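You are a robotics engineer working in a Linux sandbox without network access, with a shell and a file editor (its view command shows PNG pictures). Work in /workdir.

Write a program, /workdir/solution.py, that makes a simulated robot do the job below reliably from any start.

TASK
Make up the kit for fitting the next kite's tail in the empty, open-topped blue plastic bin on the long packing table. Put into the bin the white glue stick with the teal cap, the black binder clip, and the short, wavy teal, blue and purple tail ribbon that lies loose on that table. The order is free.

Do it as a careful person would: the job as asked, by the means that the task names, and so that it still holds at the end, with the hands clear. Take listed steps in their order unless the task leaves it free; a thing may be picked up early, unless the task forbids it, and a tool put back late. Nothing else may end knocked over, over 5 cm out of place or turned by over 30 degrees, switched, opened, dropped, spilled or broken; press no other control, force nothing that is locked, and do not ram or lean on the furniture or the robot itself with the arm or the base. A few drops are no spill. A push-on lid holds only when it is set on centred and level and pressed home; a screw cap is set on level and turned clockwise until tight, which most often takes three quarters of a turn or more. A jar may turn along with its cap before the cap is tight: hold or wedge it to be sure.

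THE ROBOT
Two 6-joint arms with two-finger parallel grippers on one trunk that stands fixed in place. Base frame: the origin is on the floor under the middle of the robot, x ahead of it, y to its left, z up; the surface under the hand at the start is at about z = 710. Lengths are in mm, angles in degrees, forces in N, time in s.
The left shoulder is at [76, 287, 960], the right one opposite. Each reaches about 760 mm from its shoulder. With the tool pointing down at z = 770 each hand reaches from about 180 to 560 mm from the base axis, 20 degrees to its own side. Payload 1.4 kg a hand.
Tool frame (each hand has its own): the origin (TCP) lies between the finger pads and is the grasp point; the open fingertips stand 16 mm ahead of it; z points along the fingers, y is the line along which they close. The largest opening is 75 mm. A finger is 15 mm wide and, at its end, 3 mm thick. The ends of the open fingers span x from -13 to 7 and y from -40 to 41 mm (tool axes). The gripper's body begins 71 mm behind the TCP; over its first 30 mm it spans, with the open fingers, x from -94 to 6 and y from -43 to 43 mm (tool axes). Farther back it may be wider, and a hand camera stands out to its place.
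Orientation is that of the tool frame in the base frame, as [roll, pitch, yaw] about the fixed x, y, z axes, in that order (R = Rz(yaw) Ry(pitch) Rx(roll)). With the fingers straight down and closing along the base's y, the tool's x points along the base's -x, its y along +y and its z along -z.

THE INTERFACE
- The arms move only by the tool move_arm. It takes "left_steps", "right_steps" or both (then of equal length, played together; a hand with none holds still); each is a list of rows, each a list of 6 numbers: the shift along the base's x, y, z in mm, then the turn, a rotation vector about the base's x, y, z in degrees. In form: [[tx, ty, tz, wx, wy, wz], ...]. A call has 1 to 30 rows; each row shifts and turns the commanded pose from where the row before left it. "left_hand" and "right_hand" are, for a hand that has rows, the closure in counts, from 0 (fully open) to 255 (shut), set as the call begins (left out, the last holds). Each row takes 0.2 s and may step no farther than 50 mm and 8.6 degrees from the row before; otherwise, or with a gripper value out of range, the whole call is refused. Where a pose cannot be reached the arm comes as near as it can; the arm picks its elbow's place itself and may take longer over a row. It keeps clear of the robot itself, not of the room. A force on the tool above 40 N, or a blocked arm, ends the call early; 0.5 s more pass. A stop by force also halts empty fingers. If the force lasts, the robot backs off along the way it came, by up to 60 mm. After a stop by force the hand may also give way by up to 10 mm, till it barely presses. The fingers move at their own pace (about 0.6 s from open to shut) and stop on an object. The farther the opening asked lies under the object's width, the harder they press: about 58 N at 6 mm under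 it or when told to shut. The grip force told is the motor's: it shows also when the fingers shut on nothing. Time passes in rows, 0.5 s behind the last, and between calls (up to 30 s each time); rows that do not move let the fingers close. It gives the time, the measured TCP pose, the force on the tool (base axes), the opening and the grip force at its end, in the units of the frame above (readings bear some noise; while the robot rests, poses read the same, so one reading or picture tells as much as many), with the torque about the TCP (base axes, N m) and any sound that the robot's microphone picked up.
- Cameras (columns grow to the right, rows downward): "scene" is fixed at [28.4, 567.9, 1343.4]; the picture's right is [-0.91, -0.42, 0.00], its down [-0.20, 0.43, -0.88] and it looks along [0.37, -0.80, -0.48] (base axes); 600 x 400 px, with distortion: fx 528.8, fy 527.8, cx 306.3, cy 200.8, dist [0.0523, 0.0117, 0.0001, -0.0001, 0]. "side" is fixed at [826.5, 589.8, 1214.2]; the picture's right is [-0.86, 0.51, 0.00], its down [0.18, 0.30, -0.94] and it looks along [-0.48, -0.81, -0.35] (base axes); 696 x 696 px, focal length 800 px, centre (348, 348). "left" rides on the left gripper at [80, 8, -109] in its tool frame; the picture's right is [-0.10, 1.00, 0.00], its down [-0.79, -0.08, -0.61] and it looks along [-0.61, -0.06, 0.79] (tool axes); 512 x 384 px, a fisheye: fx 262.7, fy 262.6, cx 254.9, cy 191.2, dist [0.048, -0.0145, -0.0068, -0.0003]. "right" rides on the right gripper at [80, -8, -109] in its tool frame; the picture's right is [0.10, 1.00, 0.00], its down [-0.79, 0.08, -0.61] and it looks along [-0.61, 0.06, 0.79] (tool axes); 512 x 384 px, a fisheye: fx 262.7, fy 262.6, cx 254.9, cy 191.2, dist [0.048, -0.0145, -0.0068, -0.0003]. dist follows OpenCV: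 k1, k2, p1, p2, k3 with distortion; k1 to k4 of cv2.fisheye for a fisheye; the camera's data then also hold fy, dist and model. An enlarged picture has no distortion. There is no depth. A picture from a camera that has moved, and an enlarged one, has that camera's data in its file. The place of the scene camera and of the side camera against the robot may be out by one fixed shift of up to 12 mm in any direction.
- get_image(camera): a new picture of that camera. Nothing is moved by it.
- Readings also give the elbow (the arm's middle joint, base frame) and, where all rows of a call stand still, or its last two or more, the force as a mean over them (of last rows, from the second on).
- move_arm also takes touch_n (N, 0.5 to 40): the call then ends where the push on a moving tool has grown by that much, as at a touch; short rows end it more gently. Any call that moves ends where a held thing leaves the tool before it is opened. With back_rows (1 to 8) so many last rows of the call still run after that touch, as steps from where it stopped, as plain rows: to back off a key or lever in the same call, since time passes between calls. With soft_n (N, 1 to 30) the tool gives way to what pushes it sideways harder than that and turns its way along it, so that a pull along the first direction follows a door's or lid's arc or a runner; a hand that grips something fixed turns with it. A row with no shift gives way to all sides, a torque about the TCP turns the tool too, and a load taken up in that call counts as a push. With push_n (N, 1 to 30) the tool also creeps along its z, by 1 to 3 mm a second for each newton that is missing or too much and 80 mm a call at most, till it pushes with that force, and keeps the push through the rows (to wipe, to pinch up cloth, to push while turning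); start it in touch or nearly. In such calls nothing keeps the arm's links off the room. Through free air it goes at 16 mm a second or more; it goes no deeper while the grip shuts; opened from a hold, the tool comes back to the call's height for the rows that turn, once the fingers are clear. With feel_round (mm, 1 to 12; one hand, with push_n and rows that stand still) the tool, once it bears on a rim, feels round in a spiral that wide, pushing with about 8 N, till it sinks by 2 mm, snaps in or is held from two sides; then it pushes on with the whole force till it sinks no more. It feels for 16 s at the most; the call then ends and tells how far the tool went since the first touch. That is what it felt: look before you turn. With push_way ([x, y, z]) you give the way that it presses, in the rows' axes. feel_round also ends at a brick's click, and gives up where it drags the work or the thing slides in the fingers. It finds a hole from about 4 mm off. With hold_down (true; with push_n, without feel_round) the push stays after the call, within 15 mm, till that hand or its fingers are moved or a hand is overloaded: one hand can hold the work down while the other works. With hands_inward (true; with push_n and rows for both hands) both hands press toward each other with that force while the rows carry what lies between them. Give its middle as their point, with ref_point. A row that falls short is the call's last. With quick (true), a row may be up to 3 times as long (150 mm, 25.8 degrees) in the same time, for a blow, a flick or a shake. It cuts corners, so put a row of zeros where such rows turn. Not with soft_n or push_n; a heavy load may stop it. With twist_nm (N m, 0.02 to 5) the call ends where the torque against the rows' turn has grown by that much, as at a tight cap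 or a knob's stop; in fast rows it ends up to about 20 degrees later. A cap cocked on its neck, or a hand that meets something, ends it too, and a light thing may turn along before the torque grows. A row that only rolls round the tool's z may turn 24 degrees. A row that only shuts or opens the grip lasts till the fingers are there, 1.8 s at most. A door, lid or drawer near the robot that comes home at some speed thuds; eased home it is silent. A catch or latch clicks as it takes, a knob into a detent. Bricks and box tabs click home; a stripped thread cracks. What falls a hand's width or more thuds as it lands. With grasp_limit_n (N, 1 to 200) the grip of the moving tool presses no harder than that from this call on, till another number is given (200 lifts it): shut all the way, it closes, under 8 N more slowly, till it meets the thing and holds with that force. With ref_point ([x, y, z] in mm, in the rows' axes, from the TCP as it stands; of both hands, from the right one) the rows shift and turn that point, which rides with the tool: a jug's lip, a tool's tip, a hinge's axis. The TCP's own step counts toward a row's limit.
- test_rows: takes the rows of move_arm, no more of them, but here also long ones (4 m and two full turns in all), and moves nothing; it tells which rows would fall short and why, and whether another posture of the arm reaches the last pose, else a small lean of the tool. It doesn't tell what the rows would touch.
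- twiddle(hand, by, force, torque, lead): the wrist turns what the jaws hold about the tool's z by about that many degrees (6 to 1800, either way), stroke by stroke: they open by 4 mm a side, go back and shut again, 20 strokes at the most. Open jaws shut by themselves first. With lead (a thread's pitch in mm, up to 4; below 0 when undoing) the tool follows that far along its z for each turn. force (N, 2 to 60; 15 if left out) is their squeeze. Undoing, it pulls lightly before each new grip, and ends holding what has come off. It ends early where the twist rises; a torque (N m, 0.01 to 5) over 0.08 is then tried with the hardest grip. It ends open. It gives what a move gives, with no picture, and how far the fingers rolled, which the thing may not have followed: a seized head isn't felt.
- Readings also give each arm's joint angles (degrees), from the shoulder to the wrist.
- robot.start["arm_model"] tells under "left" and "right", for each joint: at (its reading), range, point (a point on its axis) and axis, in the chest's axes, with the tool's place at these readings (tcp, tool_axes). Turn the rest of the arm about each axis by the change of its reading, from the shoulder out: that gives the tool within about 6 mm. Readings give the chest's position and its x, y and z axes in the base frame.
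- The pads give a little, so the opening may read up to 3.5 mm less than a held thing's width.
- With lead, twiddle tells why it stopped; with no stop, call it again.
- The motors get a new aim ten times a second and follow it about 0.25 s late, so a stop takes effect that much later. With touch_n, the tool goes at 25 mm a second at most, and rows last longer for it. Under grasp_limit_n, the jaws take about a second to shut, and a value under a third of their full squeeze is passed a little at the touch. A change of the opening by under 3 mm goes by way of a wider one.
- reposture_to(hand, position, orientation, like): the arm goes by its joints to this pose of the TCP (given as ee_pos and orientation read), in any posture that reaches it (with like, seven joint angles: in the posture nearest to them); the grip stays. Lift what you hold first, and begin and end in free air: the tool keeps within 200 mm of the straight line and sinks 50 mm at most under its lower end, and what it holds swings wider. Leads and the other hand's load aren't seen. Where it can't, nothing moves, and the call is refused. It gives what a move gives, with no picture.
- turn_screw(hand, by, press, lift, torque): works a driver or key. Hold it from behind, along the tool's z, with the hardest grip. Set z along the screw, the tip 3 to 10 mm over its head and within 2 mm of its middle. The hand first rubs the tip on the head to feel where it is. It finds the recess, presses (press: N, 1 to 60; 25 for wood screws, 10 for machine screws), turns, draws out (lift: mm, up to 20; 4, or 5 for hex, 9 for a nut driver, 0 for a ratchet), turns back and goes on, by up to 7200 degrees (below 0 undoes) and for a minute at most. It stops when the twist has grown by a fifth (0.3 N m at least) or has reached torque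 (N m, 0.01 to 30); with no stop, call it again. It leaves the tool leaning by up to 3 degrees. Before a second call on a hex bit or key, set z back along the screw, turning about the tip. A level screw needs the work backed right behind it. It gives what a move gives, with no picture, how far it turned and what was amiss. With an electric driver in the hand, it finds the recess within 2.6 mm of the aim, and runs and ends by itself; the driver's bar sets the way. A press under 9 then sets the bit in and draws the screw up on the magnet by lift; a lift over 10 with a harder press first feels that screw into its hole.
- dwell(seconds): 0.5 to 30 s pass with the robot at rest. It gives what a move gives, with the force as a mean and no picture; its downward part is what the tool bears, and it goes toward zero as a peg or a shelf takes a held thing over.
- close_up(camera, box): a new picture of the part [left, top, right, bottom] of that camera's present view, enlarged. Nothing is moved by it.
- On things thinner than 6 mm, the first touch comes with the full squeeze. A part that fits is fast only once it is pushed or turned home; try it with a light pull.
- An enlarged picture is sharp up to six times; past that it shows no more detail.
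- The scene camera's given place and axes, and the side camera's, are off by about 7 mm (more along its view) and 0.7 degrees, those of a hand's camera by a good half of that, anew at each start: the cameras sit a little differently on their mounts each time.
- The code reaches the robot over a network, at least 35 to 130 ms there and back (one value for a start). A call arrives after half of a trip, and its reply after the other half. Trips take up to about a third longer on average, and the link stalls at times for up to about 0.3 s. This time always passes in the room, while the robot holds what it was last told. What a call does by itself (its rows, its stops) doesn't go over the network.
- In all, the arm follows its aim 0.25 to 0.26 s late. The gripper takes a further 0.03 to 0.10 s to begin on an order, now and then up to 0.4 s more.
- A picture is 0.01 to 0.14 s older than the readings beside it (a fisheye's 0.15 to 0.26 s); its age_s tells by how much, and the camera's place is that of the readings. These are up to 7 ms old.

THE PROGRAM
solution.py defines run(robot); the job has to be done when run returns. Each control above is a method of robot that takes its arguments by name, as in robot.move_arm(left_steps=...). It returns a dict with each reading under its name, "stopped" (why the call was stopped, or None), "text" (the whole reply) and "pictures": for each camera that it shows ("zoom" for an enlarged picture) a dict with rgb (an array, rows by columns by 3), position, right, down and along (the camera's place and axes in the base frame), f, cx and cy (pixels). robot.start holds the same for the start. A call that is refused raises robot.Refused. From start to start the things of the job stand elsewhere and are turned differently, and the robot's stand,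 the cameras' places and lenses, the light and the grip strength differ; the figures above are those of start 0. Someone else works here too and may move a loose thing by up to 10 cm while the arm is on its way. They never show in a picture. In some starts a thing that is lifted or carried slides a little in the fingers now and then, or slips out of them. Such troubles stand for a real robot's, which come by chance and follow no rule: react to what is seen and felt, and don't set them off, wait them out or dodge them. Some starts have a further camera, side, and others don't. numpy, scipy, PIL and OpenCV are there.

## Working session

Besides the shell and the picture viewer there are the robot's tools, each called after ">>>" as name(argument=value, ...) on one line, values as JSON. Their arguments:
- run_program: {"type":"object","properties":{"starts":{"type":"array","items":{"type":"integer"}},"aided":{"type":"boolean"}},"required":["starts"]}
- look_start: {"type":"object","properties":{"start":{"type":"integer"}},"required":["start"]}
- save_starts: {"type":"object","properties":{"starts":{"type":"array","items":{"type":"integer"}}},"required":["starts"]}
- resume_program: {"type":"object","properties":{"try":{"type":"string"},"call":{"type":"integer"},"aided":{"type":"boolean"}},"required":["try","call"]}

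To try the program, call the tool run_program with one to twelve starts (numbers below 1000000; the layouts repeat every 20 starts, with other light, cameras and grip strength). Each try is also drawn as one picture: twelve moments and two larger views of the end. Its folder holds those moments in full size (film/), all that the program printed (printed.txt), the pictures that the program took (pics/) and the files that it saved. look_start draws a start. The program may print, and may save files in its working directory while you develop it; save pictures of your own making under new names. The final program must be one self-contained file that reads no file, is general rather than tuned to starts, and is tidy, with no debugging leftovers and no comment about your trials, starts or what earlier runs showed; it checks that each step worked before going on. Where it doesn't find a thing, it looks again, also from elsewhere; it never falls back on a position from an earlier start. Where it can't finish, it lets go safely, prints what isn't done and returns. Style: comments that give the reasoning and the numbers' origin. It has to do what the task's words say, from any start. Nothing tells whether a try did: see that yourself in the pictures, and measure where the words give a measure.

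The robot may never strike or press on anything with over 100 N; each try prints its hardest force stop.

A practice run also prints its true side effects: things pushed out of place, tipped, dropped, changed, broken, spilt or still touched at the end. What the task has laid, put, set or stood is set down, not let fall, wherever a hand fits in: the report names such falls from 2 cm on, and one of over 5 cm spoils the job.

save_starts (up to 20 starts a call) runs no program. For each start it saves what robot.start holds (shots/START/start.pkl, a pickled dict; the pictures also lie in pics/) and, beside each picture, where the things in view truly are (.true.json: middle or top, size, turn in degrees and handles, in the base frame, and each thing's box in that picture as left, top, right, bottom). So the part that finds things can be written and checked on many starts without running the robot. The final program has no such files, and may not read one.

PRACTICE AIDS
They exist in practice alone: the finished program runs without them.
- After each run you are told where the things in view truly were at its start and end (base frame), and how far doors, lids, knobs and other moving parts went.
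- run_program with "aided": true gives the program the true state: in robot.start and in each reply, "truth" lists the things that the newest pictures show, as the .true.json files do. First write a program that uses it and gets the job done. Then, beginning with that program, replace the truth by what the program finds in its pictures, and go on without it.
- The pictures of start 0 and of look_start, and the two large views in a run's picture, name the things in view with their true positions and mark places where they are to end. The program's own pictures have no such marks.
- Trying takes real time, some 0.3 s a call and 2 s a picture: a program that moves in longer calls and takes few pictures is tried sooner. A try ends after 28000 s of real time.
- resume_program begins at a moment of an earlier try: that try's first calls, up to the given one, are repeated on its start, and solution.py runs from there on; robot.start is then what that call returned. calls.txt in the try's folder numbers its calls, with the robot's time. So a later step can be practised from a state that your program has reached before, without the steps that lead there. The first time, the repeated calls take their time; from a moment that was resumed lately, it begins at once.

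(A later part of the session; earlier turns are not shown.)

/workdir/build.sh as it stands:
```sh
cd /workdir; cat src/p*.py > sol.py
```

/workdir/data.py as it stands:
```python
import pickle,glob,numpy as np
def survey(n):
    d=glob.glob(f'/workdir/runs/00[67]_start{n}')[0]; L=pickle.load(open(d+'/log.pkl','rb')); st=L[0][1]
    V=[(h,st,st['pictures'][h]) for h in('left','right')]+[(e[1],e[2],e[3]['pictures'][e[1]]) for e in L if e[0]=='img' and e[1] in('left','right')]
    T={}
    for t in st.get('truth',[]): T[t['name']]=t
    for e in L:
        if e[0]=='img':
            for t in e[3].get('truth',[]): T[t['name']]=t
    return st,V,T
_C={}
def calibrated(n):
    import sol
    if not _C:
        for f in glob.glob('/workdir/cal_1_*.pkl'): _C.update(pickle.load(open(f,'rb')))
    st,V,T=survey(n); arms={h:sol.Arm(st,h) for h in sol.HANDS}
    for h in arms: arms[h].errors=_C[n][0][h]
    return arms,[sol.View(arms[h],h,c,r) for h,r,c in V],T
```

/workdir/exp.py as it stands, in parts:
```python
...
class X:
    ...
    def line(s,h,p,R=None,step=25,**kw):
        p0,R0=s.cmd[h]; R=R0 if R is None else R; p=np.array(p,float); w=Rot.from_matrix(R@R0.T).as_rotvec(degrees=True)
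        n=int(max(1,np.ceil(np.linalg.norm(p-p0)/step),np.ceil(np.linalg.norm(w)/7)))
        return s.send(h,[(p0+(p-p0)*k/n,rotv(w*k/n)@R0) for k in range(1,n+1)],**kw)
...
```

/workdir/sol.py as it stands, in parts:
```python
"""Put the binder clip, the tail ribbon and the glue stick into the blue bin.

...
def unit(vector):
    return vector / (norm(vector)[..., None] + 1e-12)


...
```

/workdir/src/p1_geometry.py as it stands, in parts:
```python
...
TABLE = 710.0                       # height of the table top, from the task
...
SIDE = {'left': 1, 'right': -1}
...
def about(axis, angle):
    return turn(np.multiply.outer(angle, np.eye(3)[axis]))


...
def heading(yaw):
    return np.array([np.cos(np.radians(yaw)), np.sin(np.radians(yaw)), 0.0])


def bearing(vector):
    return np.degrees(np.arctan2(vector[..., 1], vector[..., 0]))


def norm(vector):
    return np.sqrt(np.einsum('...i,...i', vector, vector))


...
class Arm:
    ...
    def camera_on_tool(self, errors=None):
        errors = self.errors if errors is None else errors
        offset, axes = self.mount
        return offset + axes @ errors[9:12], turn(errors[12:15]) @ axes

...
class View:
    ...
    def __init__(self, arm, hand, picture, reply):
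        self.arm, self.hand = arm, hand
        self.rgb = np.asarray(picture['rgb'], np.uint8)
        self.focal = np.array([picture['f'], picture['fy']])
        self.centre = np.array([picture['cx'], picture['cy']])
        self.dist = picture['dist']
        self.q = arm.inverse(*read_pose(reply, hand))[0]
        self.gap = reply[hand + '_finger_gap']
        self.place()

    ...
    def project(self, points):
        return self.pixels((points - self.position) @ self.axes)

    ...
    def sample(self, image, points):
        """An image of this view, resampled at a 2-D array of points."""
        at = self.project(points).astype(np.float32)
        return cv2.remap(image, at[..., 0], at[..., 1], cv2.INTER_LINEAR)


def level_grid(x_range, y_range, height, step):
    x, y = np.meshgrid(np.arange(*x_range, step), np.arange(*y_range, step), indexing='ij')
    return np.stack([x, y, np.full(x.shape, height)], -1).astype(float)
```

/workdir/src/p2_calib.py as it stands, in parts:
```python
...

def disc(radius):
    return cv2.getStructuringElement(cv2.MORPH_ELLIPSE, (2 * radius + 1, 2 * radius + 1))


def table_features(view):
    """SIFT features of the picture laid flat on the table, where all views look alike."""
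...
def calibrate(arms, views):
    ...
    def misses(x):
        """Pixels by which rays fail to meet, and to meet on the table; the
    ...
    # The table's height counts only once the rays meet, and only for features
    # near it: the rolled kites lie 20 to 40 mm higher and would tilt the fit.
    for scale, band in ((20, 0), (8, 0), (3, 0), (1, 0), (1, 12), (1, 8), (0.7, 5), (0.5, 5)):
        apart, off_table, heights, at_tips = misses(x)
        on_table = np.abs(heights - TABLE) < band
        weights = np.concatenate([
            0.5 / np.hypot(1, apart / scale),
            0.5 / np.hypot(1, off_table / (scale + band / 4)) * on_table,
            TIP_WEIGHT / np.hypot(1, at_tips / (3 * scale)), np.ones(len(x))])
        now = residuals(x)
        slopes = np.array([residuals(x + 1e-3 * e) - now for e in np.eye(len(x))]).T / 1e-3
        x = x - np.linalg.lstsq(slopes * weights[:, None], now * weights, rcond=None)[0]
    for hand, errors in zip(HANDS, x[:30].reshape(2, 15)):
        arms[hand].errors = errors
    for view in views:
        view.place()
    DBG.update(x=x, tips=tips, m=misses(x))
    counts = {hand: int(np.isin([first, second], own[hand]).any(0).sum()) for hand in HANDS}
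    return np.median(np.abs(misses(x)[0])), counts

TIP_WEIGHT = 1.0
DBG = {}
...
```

View /workdir/view/a.png

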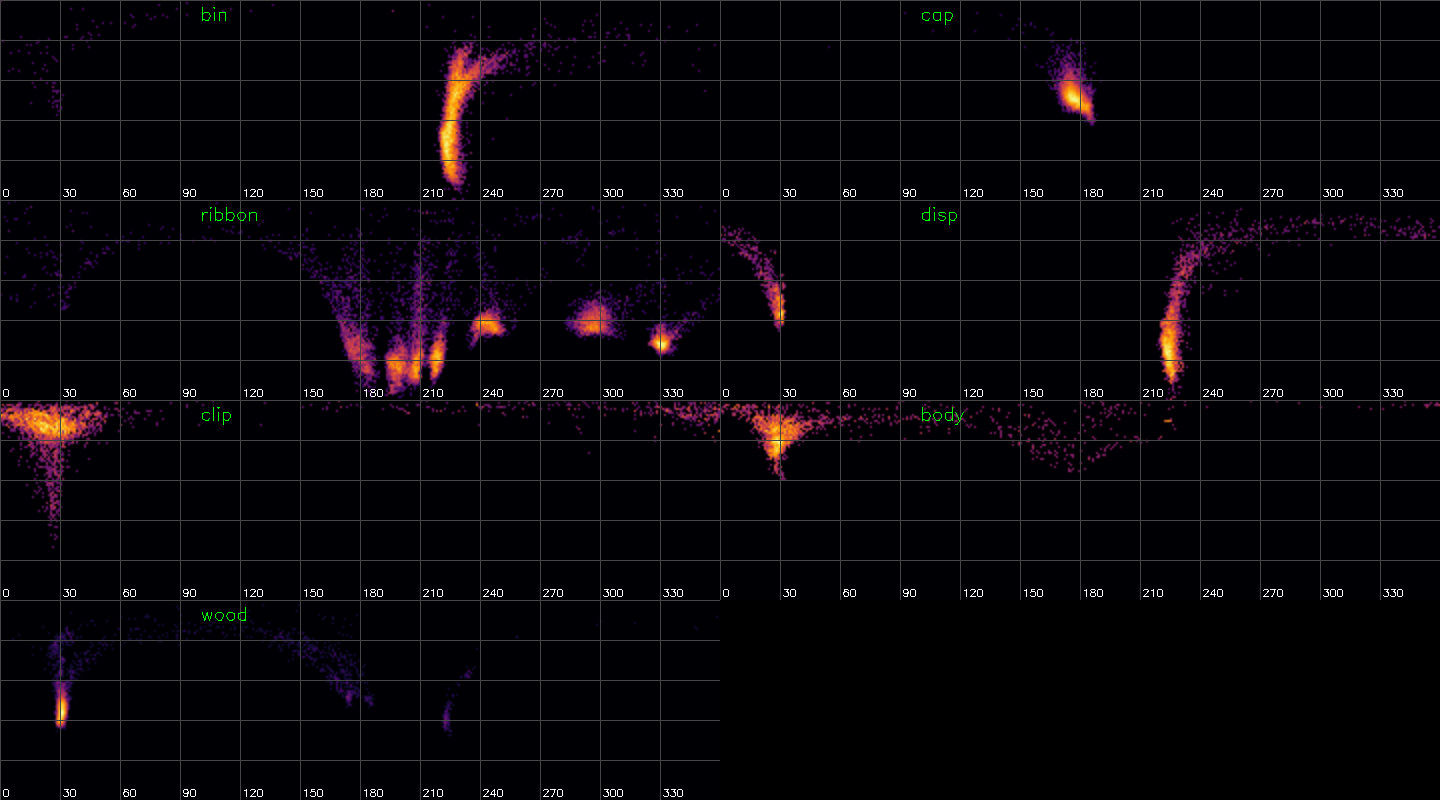

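```bash
cd /workdir; python - <<'E'
s=open('src/p2_calib.py').read()
i=s.index("TIP_WEIGHT = 1.0"); tail=s[i:]; s=s[:i].rstrip()+"\n\n"
s=s.replace("TIP_WEIGHT / np","1.0 / np").replace("    DBG.update(x=x, tips=tips, m=misses(x))\n","")
s=s.replace('''def disc(radius):
    return cv2.getStructuringElement(cv2.MORPH_ELLIPSE, (2 * radius + 1, 2 * radius + 1))


''','')
open('src/p3_calib.py','w').write(s)
import os; os.remove('src/p2_calib.py')
E
cat > src/p2_hand.py <<'E'

# ---------------------------------------------------------------- hand model

# A finger as sections from its tip to its root, measured in the cameras'
# pictures: tool z, x of its slanted back edge, its thickness outside the pad.
FINGER = ((16, -7, 3), (-11, -32, 9), (-39, -58, 19), (-52, -77, 25), (-57, -94, 25),
          (-71, -94, 25))
FINGER_FRONT = 6.0


def outline(corners, step=9.0):
    """Points along a closed chain of corners."""
    corners = np.array(corners, float)
    return np.vstack([np.linspace(a, b, int(norm(b - a) / step) + 1, endpoint=False)
                      for a, b in zip(corners, np.roll(corners, -1, axis=0))])


def ring(radius, height, count=12):
    angle = np.linspace(0, 2 * np.pi, count, endpoint=False)
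    return np.stack([radius * np.cos(angle), radius * np.sin(angle), np.full(count, height)], -1)


def disc(radius):
    return cv2.getStructuringElement(cv2.MORPH_ELLIPSE, (2 * radius + 1, 2 * radius + 1))


def hand_points(hand, gap):
    """Points on the edges of the hand, its camera and its wrist, in tool axes."""
    parts = []
    for side in (-1, 1):
        back = [(x, side * (gap / 2 + out), z) for z, x, out in FINGER]
        front = [(FINGER_FRONT, y, z) for _, y, z in back[::-1]]
        parts += [outline(back + front),
                  np.linspace((-94, side * gap / 2, -57), (-94, side * (gap / 2 + 25), -57), 3)]
    # The rail that the fingers run on, from the task's figures.
    parts += [outline([(-94, -44, z), (6, -44, z), (6, 44, z), (-94, 44, z)], 12)
              for z in (-72, -88)]
    # The finger motor, then the wrist's two motors, all about the roll axis.
    parts += [ring(radius, z, 10) + (-44, 0, 0)
              for radius, z in ((30, -105), (30, -125), (36, -145), (44, -170), (44, -200))]
    parts.append(np.linspace((-88, -15, -110), (-88, 15, -110), 3))
    # The camera's rod and housing stand a little to one side.
    side = SIDE[hand]
    parts += [np.linspace((-15, side * y, -117), (78, side * y, -117), 14) for y in (3, 13)]
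    parts += [outline([(74, side * y, -120), (93, side * y, -104), (109, side * y, -124),
                       (90, side * y, -139)], 13) for y in (-3, 21)]
    return np.vstack(parts)


def free_of_hand(view, margin):
    """Mask of the pixels that the view's own hand and the lens's rim leave free."""
    parts = [outline([(6, -44, -71), (6, 44, -71), (-94, 44, -71), (-94, -44, -71)]),
             outline([(6, -44, -71), (6, 44, -71), (6, 44, -110), (6, -44, -110)])]
    for side, sections in product((-1, 1), zip(FINGER, FINGER[1:])):
        parts.append(np.array([(x, side * (view.gap / 2 + out), z) for z, back, thick in sections
                               for x in (back, FINGER_FRONT) for out in (0, thick)], float))
    offset, axes = view.arm.camera_on_tool()
    mask = np.zeros(view.rgb.shape[:2], np.uint8)
    for part in parts:
        corners = view.pixels((part - offset) @ axes)
        cv2.fillConvexPoly(mask, cv2.convexHull(corners.round().astype(np.int32)), 1)
    mask = 1 - cv2.dilate(mask, disc(margin))
    rows, columns = np.indices(mask.shape)
    mask[np.hypot(columns - view.centre[0], rows - view.centre[1]) > 280] = 0
    return mask

E
cat > src/p4_see.py <<'E'

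# ------------------------------------------------------------------- colours

WOOD = np.array([152.0, 110.0, 67.0])   # the table's colour in a balanced picture


def ramp(value, low, high):
    return np.clip((value - low) / (high - low), 0, 1)


def band(hue, low, high):
    return ramp(hue, low - 5, low + 5) * ramp(hue, high + 5, high - 5)


def hsv(rgb):
    return cv2.split(cv2.cvtColor(np.float32(rgb) / 255, cv2.COLOR_RGB2HSV))


def wood_colour(views):
    """The table's colour as this camera sees it, which tells its colour cast."""
    pixels = np.vstack([view.rgb[::3, ::3] for view in views])
    hue, saturation, value = hsv(pixels)
    return np.median(pixels[(hue > 20) & (hue < 50) & (saturation > 0.35) & (saturation < 0.8)
                            & (value > 0.2) & (value < 0.95)], axis=0)


def classify(view, wood):
    """Give the view a map, 0 to 1, of each colour that matters. Hue and
    saturation hold in sun and shade alike. In balanced pictures they measure:
    wood 30 and 0.55, bin 218 to 250 and over 0.25, cap 165 to 187 and 0.3 to 0.6,
    ribbon 170 to 335 and over 0.55, clip and stick's body under 0.3."""
    view.balanced = np.float32(view.rgb * (WOOD / wood))
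    hue, saturation, value = hsv(view.balanced + 2)
    view.free = np.float32(free_of_hand(view, 3))
    wooden = band(hue, 21, 42) * ramp(saturation, 0.28, 0.42)
    lit = np.median(value[wooden > 0.5]) if wooden.sum() > 3000 else WOOD[0] / 255
    grey = ramp(saturation, 0.42, 0.28) * np.maximum(band(hue, 5, 60), ramp(saturation, 0.3, 0.18))
    view.maps = {
        'wood': wooden,
        'grey': grey,
        'black': grey * ramp(value / lit, 0.65, 0.45),
        'white': grey * ramp(value / lit, 0.3, 0.5),
        'teal': band(hue, 145, 196) * ramp(saturation, 0.14, 0.26) * ramp(saturation, 0.78, 0.66),
        'blue': band(hue, 214, 265) * ramp(saturation, 0.12, 0.24),
        'ribbon': band(hue, 158, 342) * ramp(saturation, 0.3, 0.45),
        'colour': (1 - band(hue, 18, 50)) * ramp(saturation, 0.25, 0.4)}


def mosaic(views, images, grid, hiding=()):
    """The views' images averaged at the grid's points, and how many views see
    each point. What the things in hiding cover is left out."""
    total = count = 0
    for view, image in zip(views, images):
        free = view.free.copy()
        for thing in hiding:
            box, masks = draw(view, thing.parts())
            free[box] *= cv2.dilate(np.max(masks, axis=0), disc(3)) == 0
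        seen = view.sample(np.dstack([np.atleast_3d(image) * free[..., None], free]), grid)
        total, count = total + seen[..., :-1], count + seen[..., -1]
    return np.squeeze(total / np.maximum(count, 0.3)[..., None]), count


def colour_mosaic(views, name, grid, hiding=()):
    return mosaic(views, [view.maps[name] for view in views], grid, hiding)


def peaks(score, grid, count, apart):
    """The grid's points with the highest scores, each well apart from the others."""
    score = score.copy()
    for _ in range(count):
        best = np.unravel_index(score.argmax(), score.shape)
        if score[best] <= 0:
            return
        yield grid[best]
        score[norm(grid - grid[best]) < apart] = 0


# -------------------------------------------------------------------- shapes

def draw(view, parts):
    """The window of the picture that the parts fall in, and each part's mask in
    it. A part is a list of solids, given as points, and of flat faces."""
    outlines = [[(view.project(points), solid) for points, solid in part] for part in parts]
    every = np.vstack([pixels for part in outlines for pixels, _ in part])
    size = view.rgb.shape[1::-1]
    low = np.clip(every.min(0) - 6, 0, np.subtract(size, 2)).astype(int)
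    high = np.clip(every.max(0) + 7, low + 2, size).astype(int)
    masks = []
    for part in outlines:
        mask = np.zeros((high - low)[::-1], np.uint8)
        for pixels, solid in part:
            corners = ((pixels - low) * 16).astype(np.int32)
            cv2.fillPoly(mask, [cv2.convexHull(corners) if solid else corners], 255,
                         cv2.LINE_AA, shift=4)
        masks.append(mask.astype(np.float32) / 255)
    return (slice(low[1], high[1]), slice(low[0], high[0])), masks


class Shape:
    """A rigid thing at a place p with axes R, that can be laid over pictures."""

    PARTS = ()   # in its own axes, each part hiding those after it

    def __init__(self, p, R):
        self.p, self.R = np.array(p, float), R

    def placed(self, points):
        return points @ self.R.T + self.p

    def parts(self):
        return [[(self.placed(points), solid) for points, solid in part] for part in self.PARTS]

    def moved(self, x, y, yaw=0.0):
        return type(self)(self.p + (x, y, 0), about(2, yaw) @ self.R)

    def evidence(self, view):
        """For each part a map from -1 (not its colour) to 1 (its colour)."""
        raise NotImplementedError

    def overlay(self, view):
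        """For each part: the evidence under it, and how many of its pixels are in sight."""
        if type(self) not in view.evidence:
            view.evidence[type(self)] = [image * view.free for image in self.evidence(view)]
        box, masks = draw(view, self.parts())
        sums, open_to_sight = [], 1
        for mask, image in zip(masks, view.evidence[type(self)]):
            mask, open_to_sight = mask * open_to_sight, open_to_sight * (1 - mask)
            sums.append(((mask * image[box]).sum(), (mask * view.free[box]).sum()))
        return np.array(sums, float)

    def support(self, views):
        return sum(self.overlay(view)[:, 0].sum() for view in views)

    def match(self, views):
        """For each part, from -1 to 1, how well the views bear it out; 0 if unseen."""
        sums = sum(self.overlay(view) for view in views)
        return sums[:, 0] / (sums[:, 1] + 30)

    def fitted(self, views, steps, move=None, precision=0.04):
        """The shape shifted to where the views support it best. steps are the
        first strides of the search, in the arguments of move."""
        move, steps = move or self.moved, np.array(steps, float)
        start = np.vstack([np.zeros(len(steps)), np.eye(len(steps))]) - 0.2
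        best = minimize(lambda x: -move(*x * steps).support(views), start[0], method='Nelder-Mead',
                        options={'initial_simplex': start, 'xatol': precision, 'fatol': np.inf})
        return move(*best.x * steps)


def bin_faces():
    """The bin's floor and walls: 232 by 145 at the rim, a little less at the
    foot, 125 high, and cut down to 69 between two cheeks at its +x end."""
    def at(x, y, z):
        return x * (112 + z * 4 / 125), y * (69.5 + z * 3 / 125), z
    faces = [[at(-1, -1, 0), at(1, -1, 0), at(1, 1, 0), at(-1, 1, 0)],
             [at(-1, -1, 0), at(-1, 1, 0), at(-1, 1, 125), at(-1, -1, 125)],
             [at(1, -1, 0), at(1, 1, 0), at(1, 1, 125), at(1, 0.87, 125), at(1, 0.87, 69),
              at(1, -0.87, 69), at(1, -0.87, 125), at(1, -1, 125)]]
    faces += [[at(-1, y, 0), at(1, y, 0), at(1, y, 125), at(-1, y, 125)] for y in (-1, 1)]
    # The fisheye bends long edges, so they are drawn in pieces.
    return [(outline(face, 40), False) for face in faces]


class Bin(Shape):
    PARTS = (bin_faces(),)
    HEIGHT, FLOOR = 125.0, 3.0

    def evidence(self, view):
        # Its white label and glare count neither way.
        return [2 * view.maps['blue'] - 1 + 0.8 * view.maps['white'] * (1 - view.maps['blue'])]

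    def local(self, points):
        return (points - self.p) @ self.R

    def holds(self, point):
        return bool((np.abs(self.local(point)[:2]) < (112, 70)).all())

    def distance(self, points):
        """Distance of points from the walls, which are some 5 mm thick with their ribs."""
        x, y, z = np.moveaxis(self.local(points), -1, 0)
        y = np.abs(y)
        above, across = np.maximum(z - self.HEIGHT, 0) ** 2, np.maximum(y - 73, 0) ** 2
        sides = np.maximum(np.abs(x) - 117, 0) ** 2 + np.maximum(np.abs(y - 70.5) - 2.5, 0) ** 2
        back = np.maximum(np.abs(x + 113) - 3, 0) ** 2 + across
        ledge = (np.maximum(np.abs(x + 110) - 6, 0) ** 2 + across
                 + np.maximum(np.abs(z - 109) - 9, 0) ** 2)
        front = np.maximum(np.abs(x - 113.5) - 3.5, 0) ** 2
        low = front + across + np.maximum(z - 70, 0) ** 2
        cheeks = front + np.maximum(np.abs(y - 67.5) - 5.5, 0) ** 2
        tall = np.minimum(np.minimum(sides, back), cheeks) + above
        return np.sqrt(np.minimum(np.minimum(tall, ledge), low))


class Stick(Shape):
    """25 across and 97 long about its middle, with the domed cap toward its +z."""
    NAME = 'glue stick'
    RADIUS, HALF = 12.3, 48.5
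    PARTS = ([(np.vstack([ring(12, 11), ring(12, 43), ring(8, 48)]), True)],
             [(np.vstack([ring(11.5, -48), ring(11.5, 11)]), True)])
    POINTS = np.vstack([ring(12.3, z, 8) for z in np.linspace(-48.5, 47, 7)])

    @property
    def upright(self):
        return self.R[2, 2] > 0.9

    def evidence(self, view):
        return [2 * view.maps['teal'] - 1,
                view.maps['white'] - view.maps['wood'] - view.maps['colour']]

    def distance(self, points):
        local = (points - self.p) @ self.R
        return np.hypot(np.maximum(norm(local[..., :2]) - self.RADIUS, 0),
                        np.maximum(np.abs(local[..., 2]) - self.HALF, 0))


CLIP_PROFILE = [(-8, -7), (11, -7), (11, -3), (-4, 8)]


class Clip(Shape):
    """A wedge 32 wide along its y, lying on one side, with wire handles that
    reach out along +x from its thin edge. Its place is the middle of the wedge."""
    NAME = 'binder clip'
    WIDTH, REST = 32.0, 7.0
    PARTS = ([(np.array([(x, y, z) for x, z in CLIP_PROFILE for y in (-15.5, 15.5)], float), True)],
             [(np.array([(x, y, -4) for x in (14, 44) for y in (-7, 7)], float), True)])
    POINTS = np.vstack([PARTS[0][0][0], [(x, y, -5) for x in (22, 33, 44) for y in (-7, 7)]])

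    def evidence(self, view):
        # It is black, but glare can turn a face white. The wires only grey the wood a little.
        maps = view.maps
        return [0.5 * (maps['grey'] + maps['black']) - maps['wood'] - 0.5 * maps['colour'],
                0.3 * (1 - maps['wood']) * (1 - maps['colour']) * 0]

    def distance(self, points):
        local = np.abs((points - self.p) @ self.R - (17, 0, 1))
        return norm(np.maximum(local - (27, 16, 9), 0))


# ------------------------------------------------------------ finding things

# The part of the table that either hand can reach.
SEARCH = (190, 800), (-380, 380)


def find_bin(views):
    grid = level_grid(*SEARCH, TABLE + 40, 5.0)
    blue, count = colour_mosaic(views, 'blue', grid)
    solid = cv2.GaussianBlur(np.float32((blue > 0.7) & (count > 1.5)), (0, 0), 10)
    for x, y, _ in peaks(solid, grid, 1, 0):
        guesses = [Bin((x, y, TABLE), about(2, yaw)).fitted(views, (25, 25, 15), precision=0.2)
                   for yaw in (0, 45, 90, 135)]
        best = max(guesses, key=lambda guess: guess.support(views))
        # Only the table seen through the cut-down end tells the two ends apart.
        ends = [best.moved(0, 0, yaw).fitted(views, (4, 4, 2)) for yaw in (0, 180)]
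        best = max(ends, key=lambda guess: guess.support(views))
        if best.match(views)[0] > 0.75:
            return best
    return None


def find_stick(views, region=SEARCH, floor=TABLE):
    """The stick, standing or lying on this floor, from where its cap shows in all views."""
    guesses = []
    for height in (85.0, Stick.RADIUS):
        grid = level_grid(*region, floor + height, 3.0)
        teal, count = colour_mosaic(views, 'teal', grid)
        score = cv2.GaussianBlur(teal * np.minimum(count, 2.5), (0, 0), 2) - 0.4
        for x, y, _ in peaks(score, grid, 3, 25):
            if height > Stick.RADIUS:
                standing = Stick((x, y, floor + Stick.HALF), np.eye(3))
                guesses.append(standing.fitted(views, (4, 4)))
            else:
                lying = [Stick((x, y, floor + height) - 29 * heading(yaw),
                               about(2, yaw) @ about(1, 90)) for yaw in range(0, 360, 15)]
                lying = max(lying, key=lambda guess: guess.support(views))
                guesses.append(lying.fitted(views, (4, 4, 6)))
    return best_of(guesses, [np.dot(guess.match(views), (0.6, 0.4)) for guess in guesses], 0.45)


def best_of(guesses, scores, least):
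    DBG['scores'] = np.round(scores, 2)
    return guesses[int(np.argmax(scores))] if guesses and max(scores) > least else None


def find_clip(views, others):
    """The clip: a small black patch with wood round most of it, which the floor
    beyond the table's edge and the gap between the tables are not."""
    step = 2.0
    grid = level_grid(*SEARCH, TABLE + Clip.REST, step)
    images = [np.dstack([view.maps['black'], view.maps['wood']]) for view in views]
    both, count = mosaic(views, images, grid, others)
    black, wood = cv2.split(both)
    seen = np.float32(count > 0.5)
    inner, outer = np.float32(disc(4)), np.float32(disc(16)) - np.pad(disc(12), 4)
    core = cv2.filter2D(black, -1, inner / inner.sum())
    around = (cv2.filter2D(wood * seen, -1, outer)
              / np.maximum(cv2.filter2D(seen, -1, outer), outer.sum() / 2))
    guesses, scores = [], []
    for place in peaks(core * around - 0.12, grid, 4, 30):
        guesses.append(fit_clip(views, place))
        cell = tuple(np.clip((guesses[-1].p - grid[0, 0])[:2] / step, 0,
                             np.subtract(around.shape, 1)).astype(int))
        scores.append(guesses[-1].match(views)[0] * around[cell])
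    return best_of(guesses, scores, 0.25)


def fit_clip(views, place):
    guesses = [Clip(place, about(2, yaw)) for yaw in range(0, 180, 15)]
    best = max(guesses, key=lambda guess: guess.support(views))
    ends = [best.moved(0, 0, yaw).fitted(views, (3, 3, 12)) for yaw in (0, 180)]
    return max(ends, key=lambda guess: guess.support(views))

DBG = {}
E
sed -i 's/^        self.place()$/        self.evidence = {}\n        self.place()/' src/p1_geometry.py
sh build.sh; cat >> data.py <<'E'
def seen(n):
    import sol
    arms,views,T=calibrated(n)
    for h in arms:
        w=sol.wood_colour([v for v in views if v.hand==h])
        for v in views:
            if v.hand==h: sol.classify(v,w)
    return arms,views,T
E
cat > t9.py <<'E'
from data import *
from sol import *
import time,sys
np.set_printoptions(precision=2,suppress=True,linewidth=220)
out={}
for n in map(int,sys.argv[1:]):
    t0=time.time(); arms,views,T=seen(n); t1=time.time()
    b=find_bin(views); t2=time.time(); s=find_stick(views); ss=DBG['scores']; t3=time.time(); c=find_clip(views,[b,s]); cs=DBG['scores']; t4=time.time()
    wrap=lambda a:(a+180)%360-180
    tb,ts,tc=T['bin marked TAILS'],T['glue stick'],T['binder clip']
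    sh=(ts['centre']-s.p)[:2]
    d=(tc['centre']-c.p-np.r_[sh,0])@c.R
    print(n,'shift',sh.round(1),'bin',((tb['centre']-b.p)[:2]-sh).round(1),'%.1f'%wrap(tb['yaw']-90-bearing(b.R[:,0])),b.match(views),'clip',d.round(1),'%.1f'%wrap(tc['yaw']+90-bearing(c.R[:,0])),'S',ss,'C',cs,'t',np.diff([t0,t1,t2,t3,t4]).round(1))
    out[n]=[(t.p,t.R) for t in (b,s,c)]
pickle.dump(out,open(f'det_{sys.argv[1]}.pkl','wb'))
E
cat > par.sh <<'E'
OMP_NUM_THREADS=1 python $1 100 101 102 103 104 105 106 107 108 109 >o1.txt 2>&1 & OMP_NUM_THREADS=1 python $1 110 111 112 113 114 115 116 117 118 119 > o2.txt 2>&1; wait; cat o1.txt o2.txt
E
sh par.sh t9.py
```

```text
100 shift [ 2.9 -7.7] bin [-3.4 -4.1] -1.2 [0.88] clip [13.9  0.3  1. ] -2.9 S [ 0.58 -0.47 -0.22  0.42  0.42  0.37] C [ 0.37 -0.    0.   -0.  ] t [0.7 3.2 3.1 4.8]
101 shift [-12.9   8.8] bin [-2.3 11.6] 1.7 [0.87] clip [ 8.6 -2.3  1. ] -3.8 S [ 0.71 -0.31  0.71  0.3   0.3  -0.79] C [0.38 0.03] t [0.6 4.6 2.9 2.6]
102 shift [14.3 -3.5] bin [-3.9 -3.1] -0.6 [0.86] clip [119.5  41.1   1. ] -84.7 S [ 0.73 -0.47 -0.45  0.44  0.43 -0.67] C [ 0.22  0.42 -0.32  0.41] t [0.5 3.8 3.2 3.7]
103 shift [ 2.5 -2.9] bin [-1.5 -0.5] -0.2 [0.87] clip [-13.4   2.    1. ] -179.8 S [ 0.74 -0.18  0.74 -0.02 -0.4  -0.02] C [0.52] t [0.4 3.6 3.2 0.9]
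104 shift [-1.9  7.1] bin [-4.7  6.5] 1.2 [0.86] clip [18.6 -0.4  1. ] -0.5 S [ 0.69 -0.23 -0.37  0.47  0.28 -0.74] C [ 0.41 -0.29  0.13 -0.01] t [0.4 3.6 3.  4. ]
105 shift [ 8.8 -4.2] bin [-4.8 -2.6] -1.1 [0.88] clip [15.1  1.9  1. ] 2.3 S [ 0.77 -0.22  0.77 -0.68 -0.03 -0.04] C [ 0.52 -0.28  0.25 -0.04] t [0.4 3.1 3.4 3.4]
106 shift [2.9 5.2] bin [-3.2  7.6] 1.2 [0.83] clip [14.7  2.9  1. ] 1.7 S [ 0.75 -0.49 -0.49  0.34  0.42 -0.69] C [ 0.39 -0.01  0.19  0.17] t [0.4 3.4 2.6 3.1]
107 shift [-5.6 -1.7] bin [-5.4 -3. ] -0.8 [0.86] clip [17.6  6.5  1. ] 5.5 S [ 0.63 -0.21 -0.38  0.25  0.2   0.21] C [ 0.54 -0.23  0.22  0.38] t [0.4 3.1 3.1 3.7]
108 shift [-7.2  2.7] bin [-2.8  6.8] 1.2 [0.88] clip [18.7  0.1  1. ] 4.3 S [ 0.72 -0.29 -0.44  0.37 -0.15  0.12] C [ 0.64  0.   -0.01] t [0.4 3.9 3.6 3.4]
109 shift [-0.  -9.8] bin [-3.5 -6.8] -2.0 [0.88] clip [18.  -1.1  1. ] -1.7 S [ 0.77 -0.6  -0.58 -0.2  -0.8  -0.27] C [0.51 0.32 0.31] t [0.4 3.4 2.7 2.9]
110 shift [-3.5  5.2] bin [-0.7  4.2] 1.2 [0.85] clip [13.1  1.7  1. ] 2.1 S [ 0.62 -0.2  -0.18 -0.57 -0.33  0.24] C [0.52 0.14 0.16 0.24] t [0.7 3.8 3.  5. ]
111 shift [3.1 2.1] bin [-1.   4.7] 1.0 [0.87] clip [12.5 -0.3  1. ] -2.7 S [ 0.64 -0.5  -0.51  0.24  0.29 -0.74] C [0.42 0.11 0.12 0.18] t [0.6 3.9 3.3 4.4]
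112 shift [ 6.2 -4.4] bin [-3.4 -2.2] -0.5 [0.91] clip [-14.8   2.3   1. ] 177.4 S [ 0.78 -0.25 -0.26  0.27  0.23 -0.77] C [ 0.55  0.22 -0.31  0.34] t [0.5 3.6 3.3 4.1]
113 shift [-2.2  8.3] bin [-3.   7.3] 1.7 [0.89] clip [17.1 -1.8  1. ] 1.5 S [ 0.7  -0.21 -0.21  0.39  0.37  0.37] C [0.57 0.06] t [0.5 3.4 3.1 2.2]
114 shift [-15.4   3.2] bin [-0.4  6.6] 0.6 [0.84] clip [12.4 -2.   1. ] -3.0 S [ 0.7  -0.21 -0.26  0.33  0.33 -0.7 ] C [0.3  0.22 0.17 0.15] t [0.5 3.6 3.3 3.2]
115 shift [3.3 0.4] bin [-5.4  1.9] 0.5 [0.88] clip [-15.1   2.6   1. ] 173.7 S [ 0.68 -0.42 -0.51  0.13  0.23  0.23] C [ 0.48 -0.15  0.03  0.05] t [0.4 3.3 3.6 3.5]
116 shift [ 3.1 -7.5] bin [-3.1 -2.9] -0.4 [0.9] clip [17.4  0.7  1. ] -1.3 S [ 0.72 -0.52 -0.41  0.41  0.47  0.4 ] C [ 0.59  0.11  0.08 -0.17] t [0.4 4.  3.4 3.7]
117 shift [-6.4 -5.4] bin [-6.7 -3.5] -0.4 [0.89] clip [13.9 -3.4  1. ] -3.1 S [ 0.73 -0.19 -0.22  0.42  0.43 -0.66] C [ 0.33 -0.51 -0.58  0.03] t [0.4 2.5 2.9 3.1]
118 shift [-4.  13.3] bin [-1.8 15.7] 3.3 [0.78] clip [17.7  1.   1. ] 3.8 S [ 0.8  -0.59 -0.59  0.21 -0.02 -0.74] C [0.5 0. ] t [0.4 4.  2.8 2.4]
119 shift [0.9 0.5] bin [-1.6  0.7] -0.3 [0.81] clip [15.  -0.6  1. ] 3.1 S [ 0.77 -0.2   0.77 -0.71  0.09  0.06] C [ 0.56 -0.12] t [0.5 3.4 2.7 1.7]
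```

```bash
cd /workdir; cat > t10.py <<'E'
from data import *
from sol import *
import sol
D={}
for f in glob.glob('det_1*.pkl'): D.update(pickle.load(open(f,'rb')))
rows=[]
for n in (102,107,109,114):
    arms,views,T=seen(n); b=Bin(*D[n][0]); s=Stick(*D[n][1])
    G=[]; old=sol.best_of; sol.best_of=lambda g,sc,l:G.extend(zip(g,sc)); find_clip(views,[b,s]); sol.best_of=old
    g=level_grid((190,800),(-380,380),717,2.)
    im,_=mosaic(views,[v.balanced for v in views],g,[b,s]); bl,_=colour_mosaic(views,'black',g,[b,s]); w,_=colour_mosaic(views,'wood',g,[b,s])
    a=np.clip(im*1.3,0,255).astype(np.uint8); c=(np.dstack([bl,w*.5,0*w])*255).astype(np.uint8)
    for k,sc in G:
        u=(int((k.p[1]+380)/2),int((k.p[0]-190)/2))
        for i in(a,c): cv2.circle(i,u,15,(0,255,255)); cv2.putText(i,'%.2f'%sc,(u[0]+15,u[1]),0,.4,(255,255,255))
    rows.append(np.hstack([a,c]))
cv2.imwrite('view/a.png',np.vstack([np.hstack(rows[:2]),np.hstack(rows[2:])])[...,::-1])
E
python t10.py
```

```text
(no output)
```

View /workdir/view/a.png

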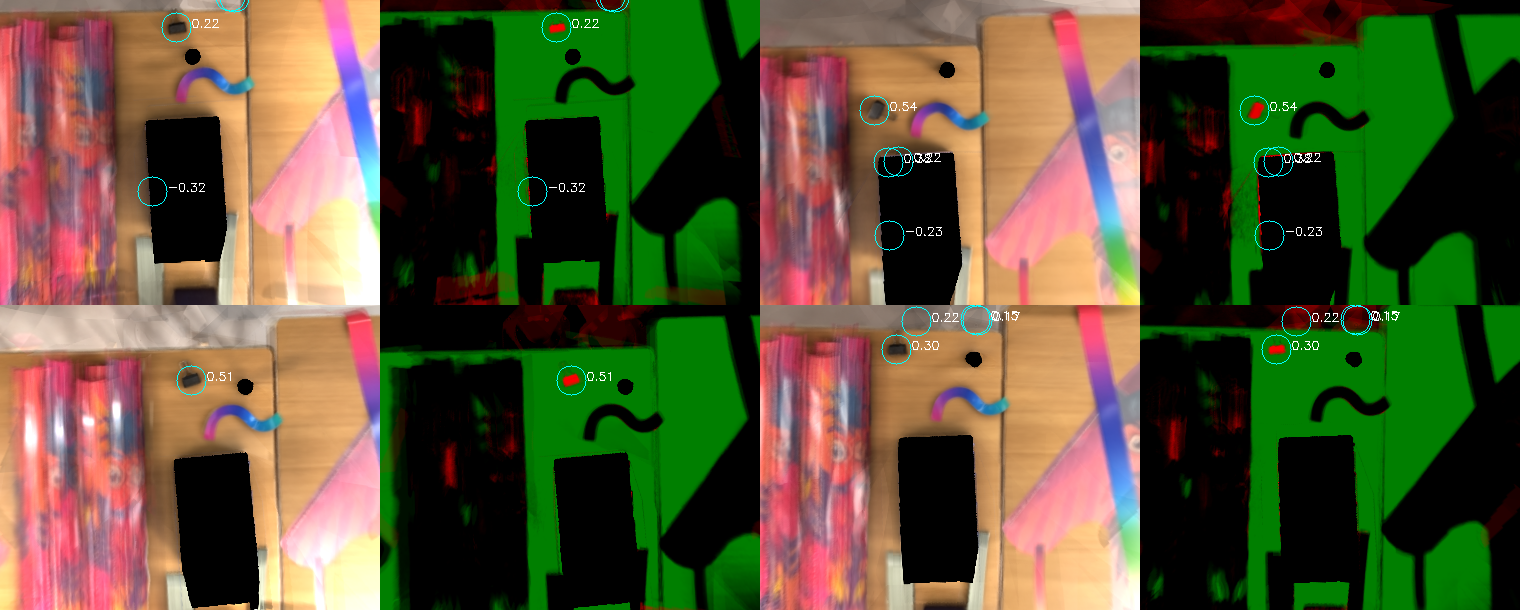

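```bash
cd /workdir; cat > t11.py <<'E'
from data import *
from sol import *
import sol
np.set_printoptions(precision=1,suppress=True,linewidth=220)
D={}
for f in glob.glob('det_1*.pkl'): D.update(pickle.load(open(f,'rb')))
ims=[]
for n in (104,108,113,116):
    arms,views,T=seen(n); c=Clip(*D[n][2])
    # silhouettes seen from the side of the wedge, and an averaged plan view in the clip's own axes
    for z in (711,716,722):
        g=level_grid((-25,55),(-30,30),0,.3)@c.R.T+[c.p[0],c.p[1],z]
        im,_=mosaic(views,[v.balanced for v in views],g); im=np.clip(im*1.6,0,255).astype(np.uint8)
        for x in range(-20,55,10): cv2.line(im,(0,int((x+25)/.3)),(12 if x else 30,int((x+25)/.3)),(0,255,0))
        ims.append(im)
    best=sorted([v for v in views if v.free[tuple(np.clip(v.project(c.p)[::-1].astype(int),0,383))]>0 and (np.abs(v.project(c.p)-[256,192])<[230,170]).all()],key=lambda v:-abs(unit(c.p-v.position)@c.R[:,1]))[:3]
    for v in best:
        u=v.project(c.p+8*c.R[:,0]); M=np.array([[5,0,100-5*u[0]],[0,5,133-5*u[1]]]); im=cv2.warpAffine(np.clip(v.balanced*1.6,0,255).astype(np.uint8),M,(200,267),flags=cv2.INTER_CUBIC)
        for p in v.project(c.placed(Clip.PARTS[0][0][0])): cv2.circle(im,tuple((M@np.r_[p,1]).astype(int)),2,(0,255,0),-1)
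        ims.append(im)
cv2.imwrite('view/a.png',np.vstack([np.hstack(ims[i:i+6]) for i in range(0,24,6)])[...,::-1])
E
python t11.py
```

```text
(no output)
```

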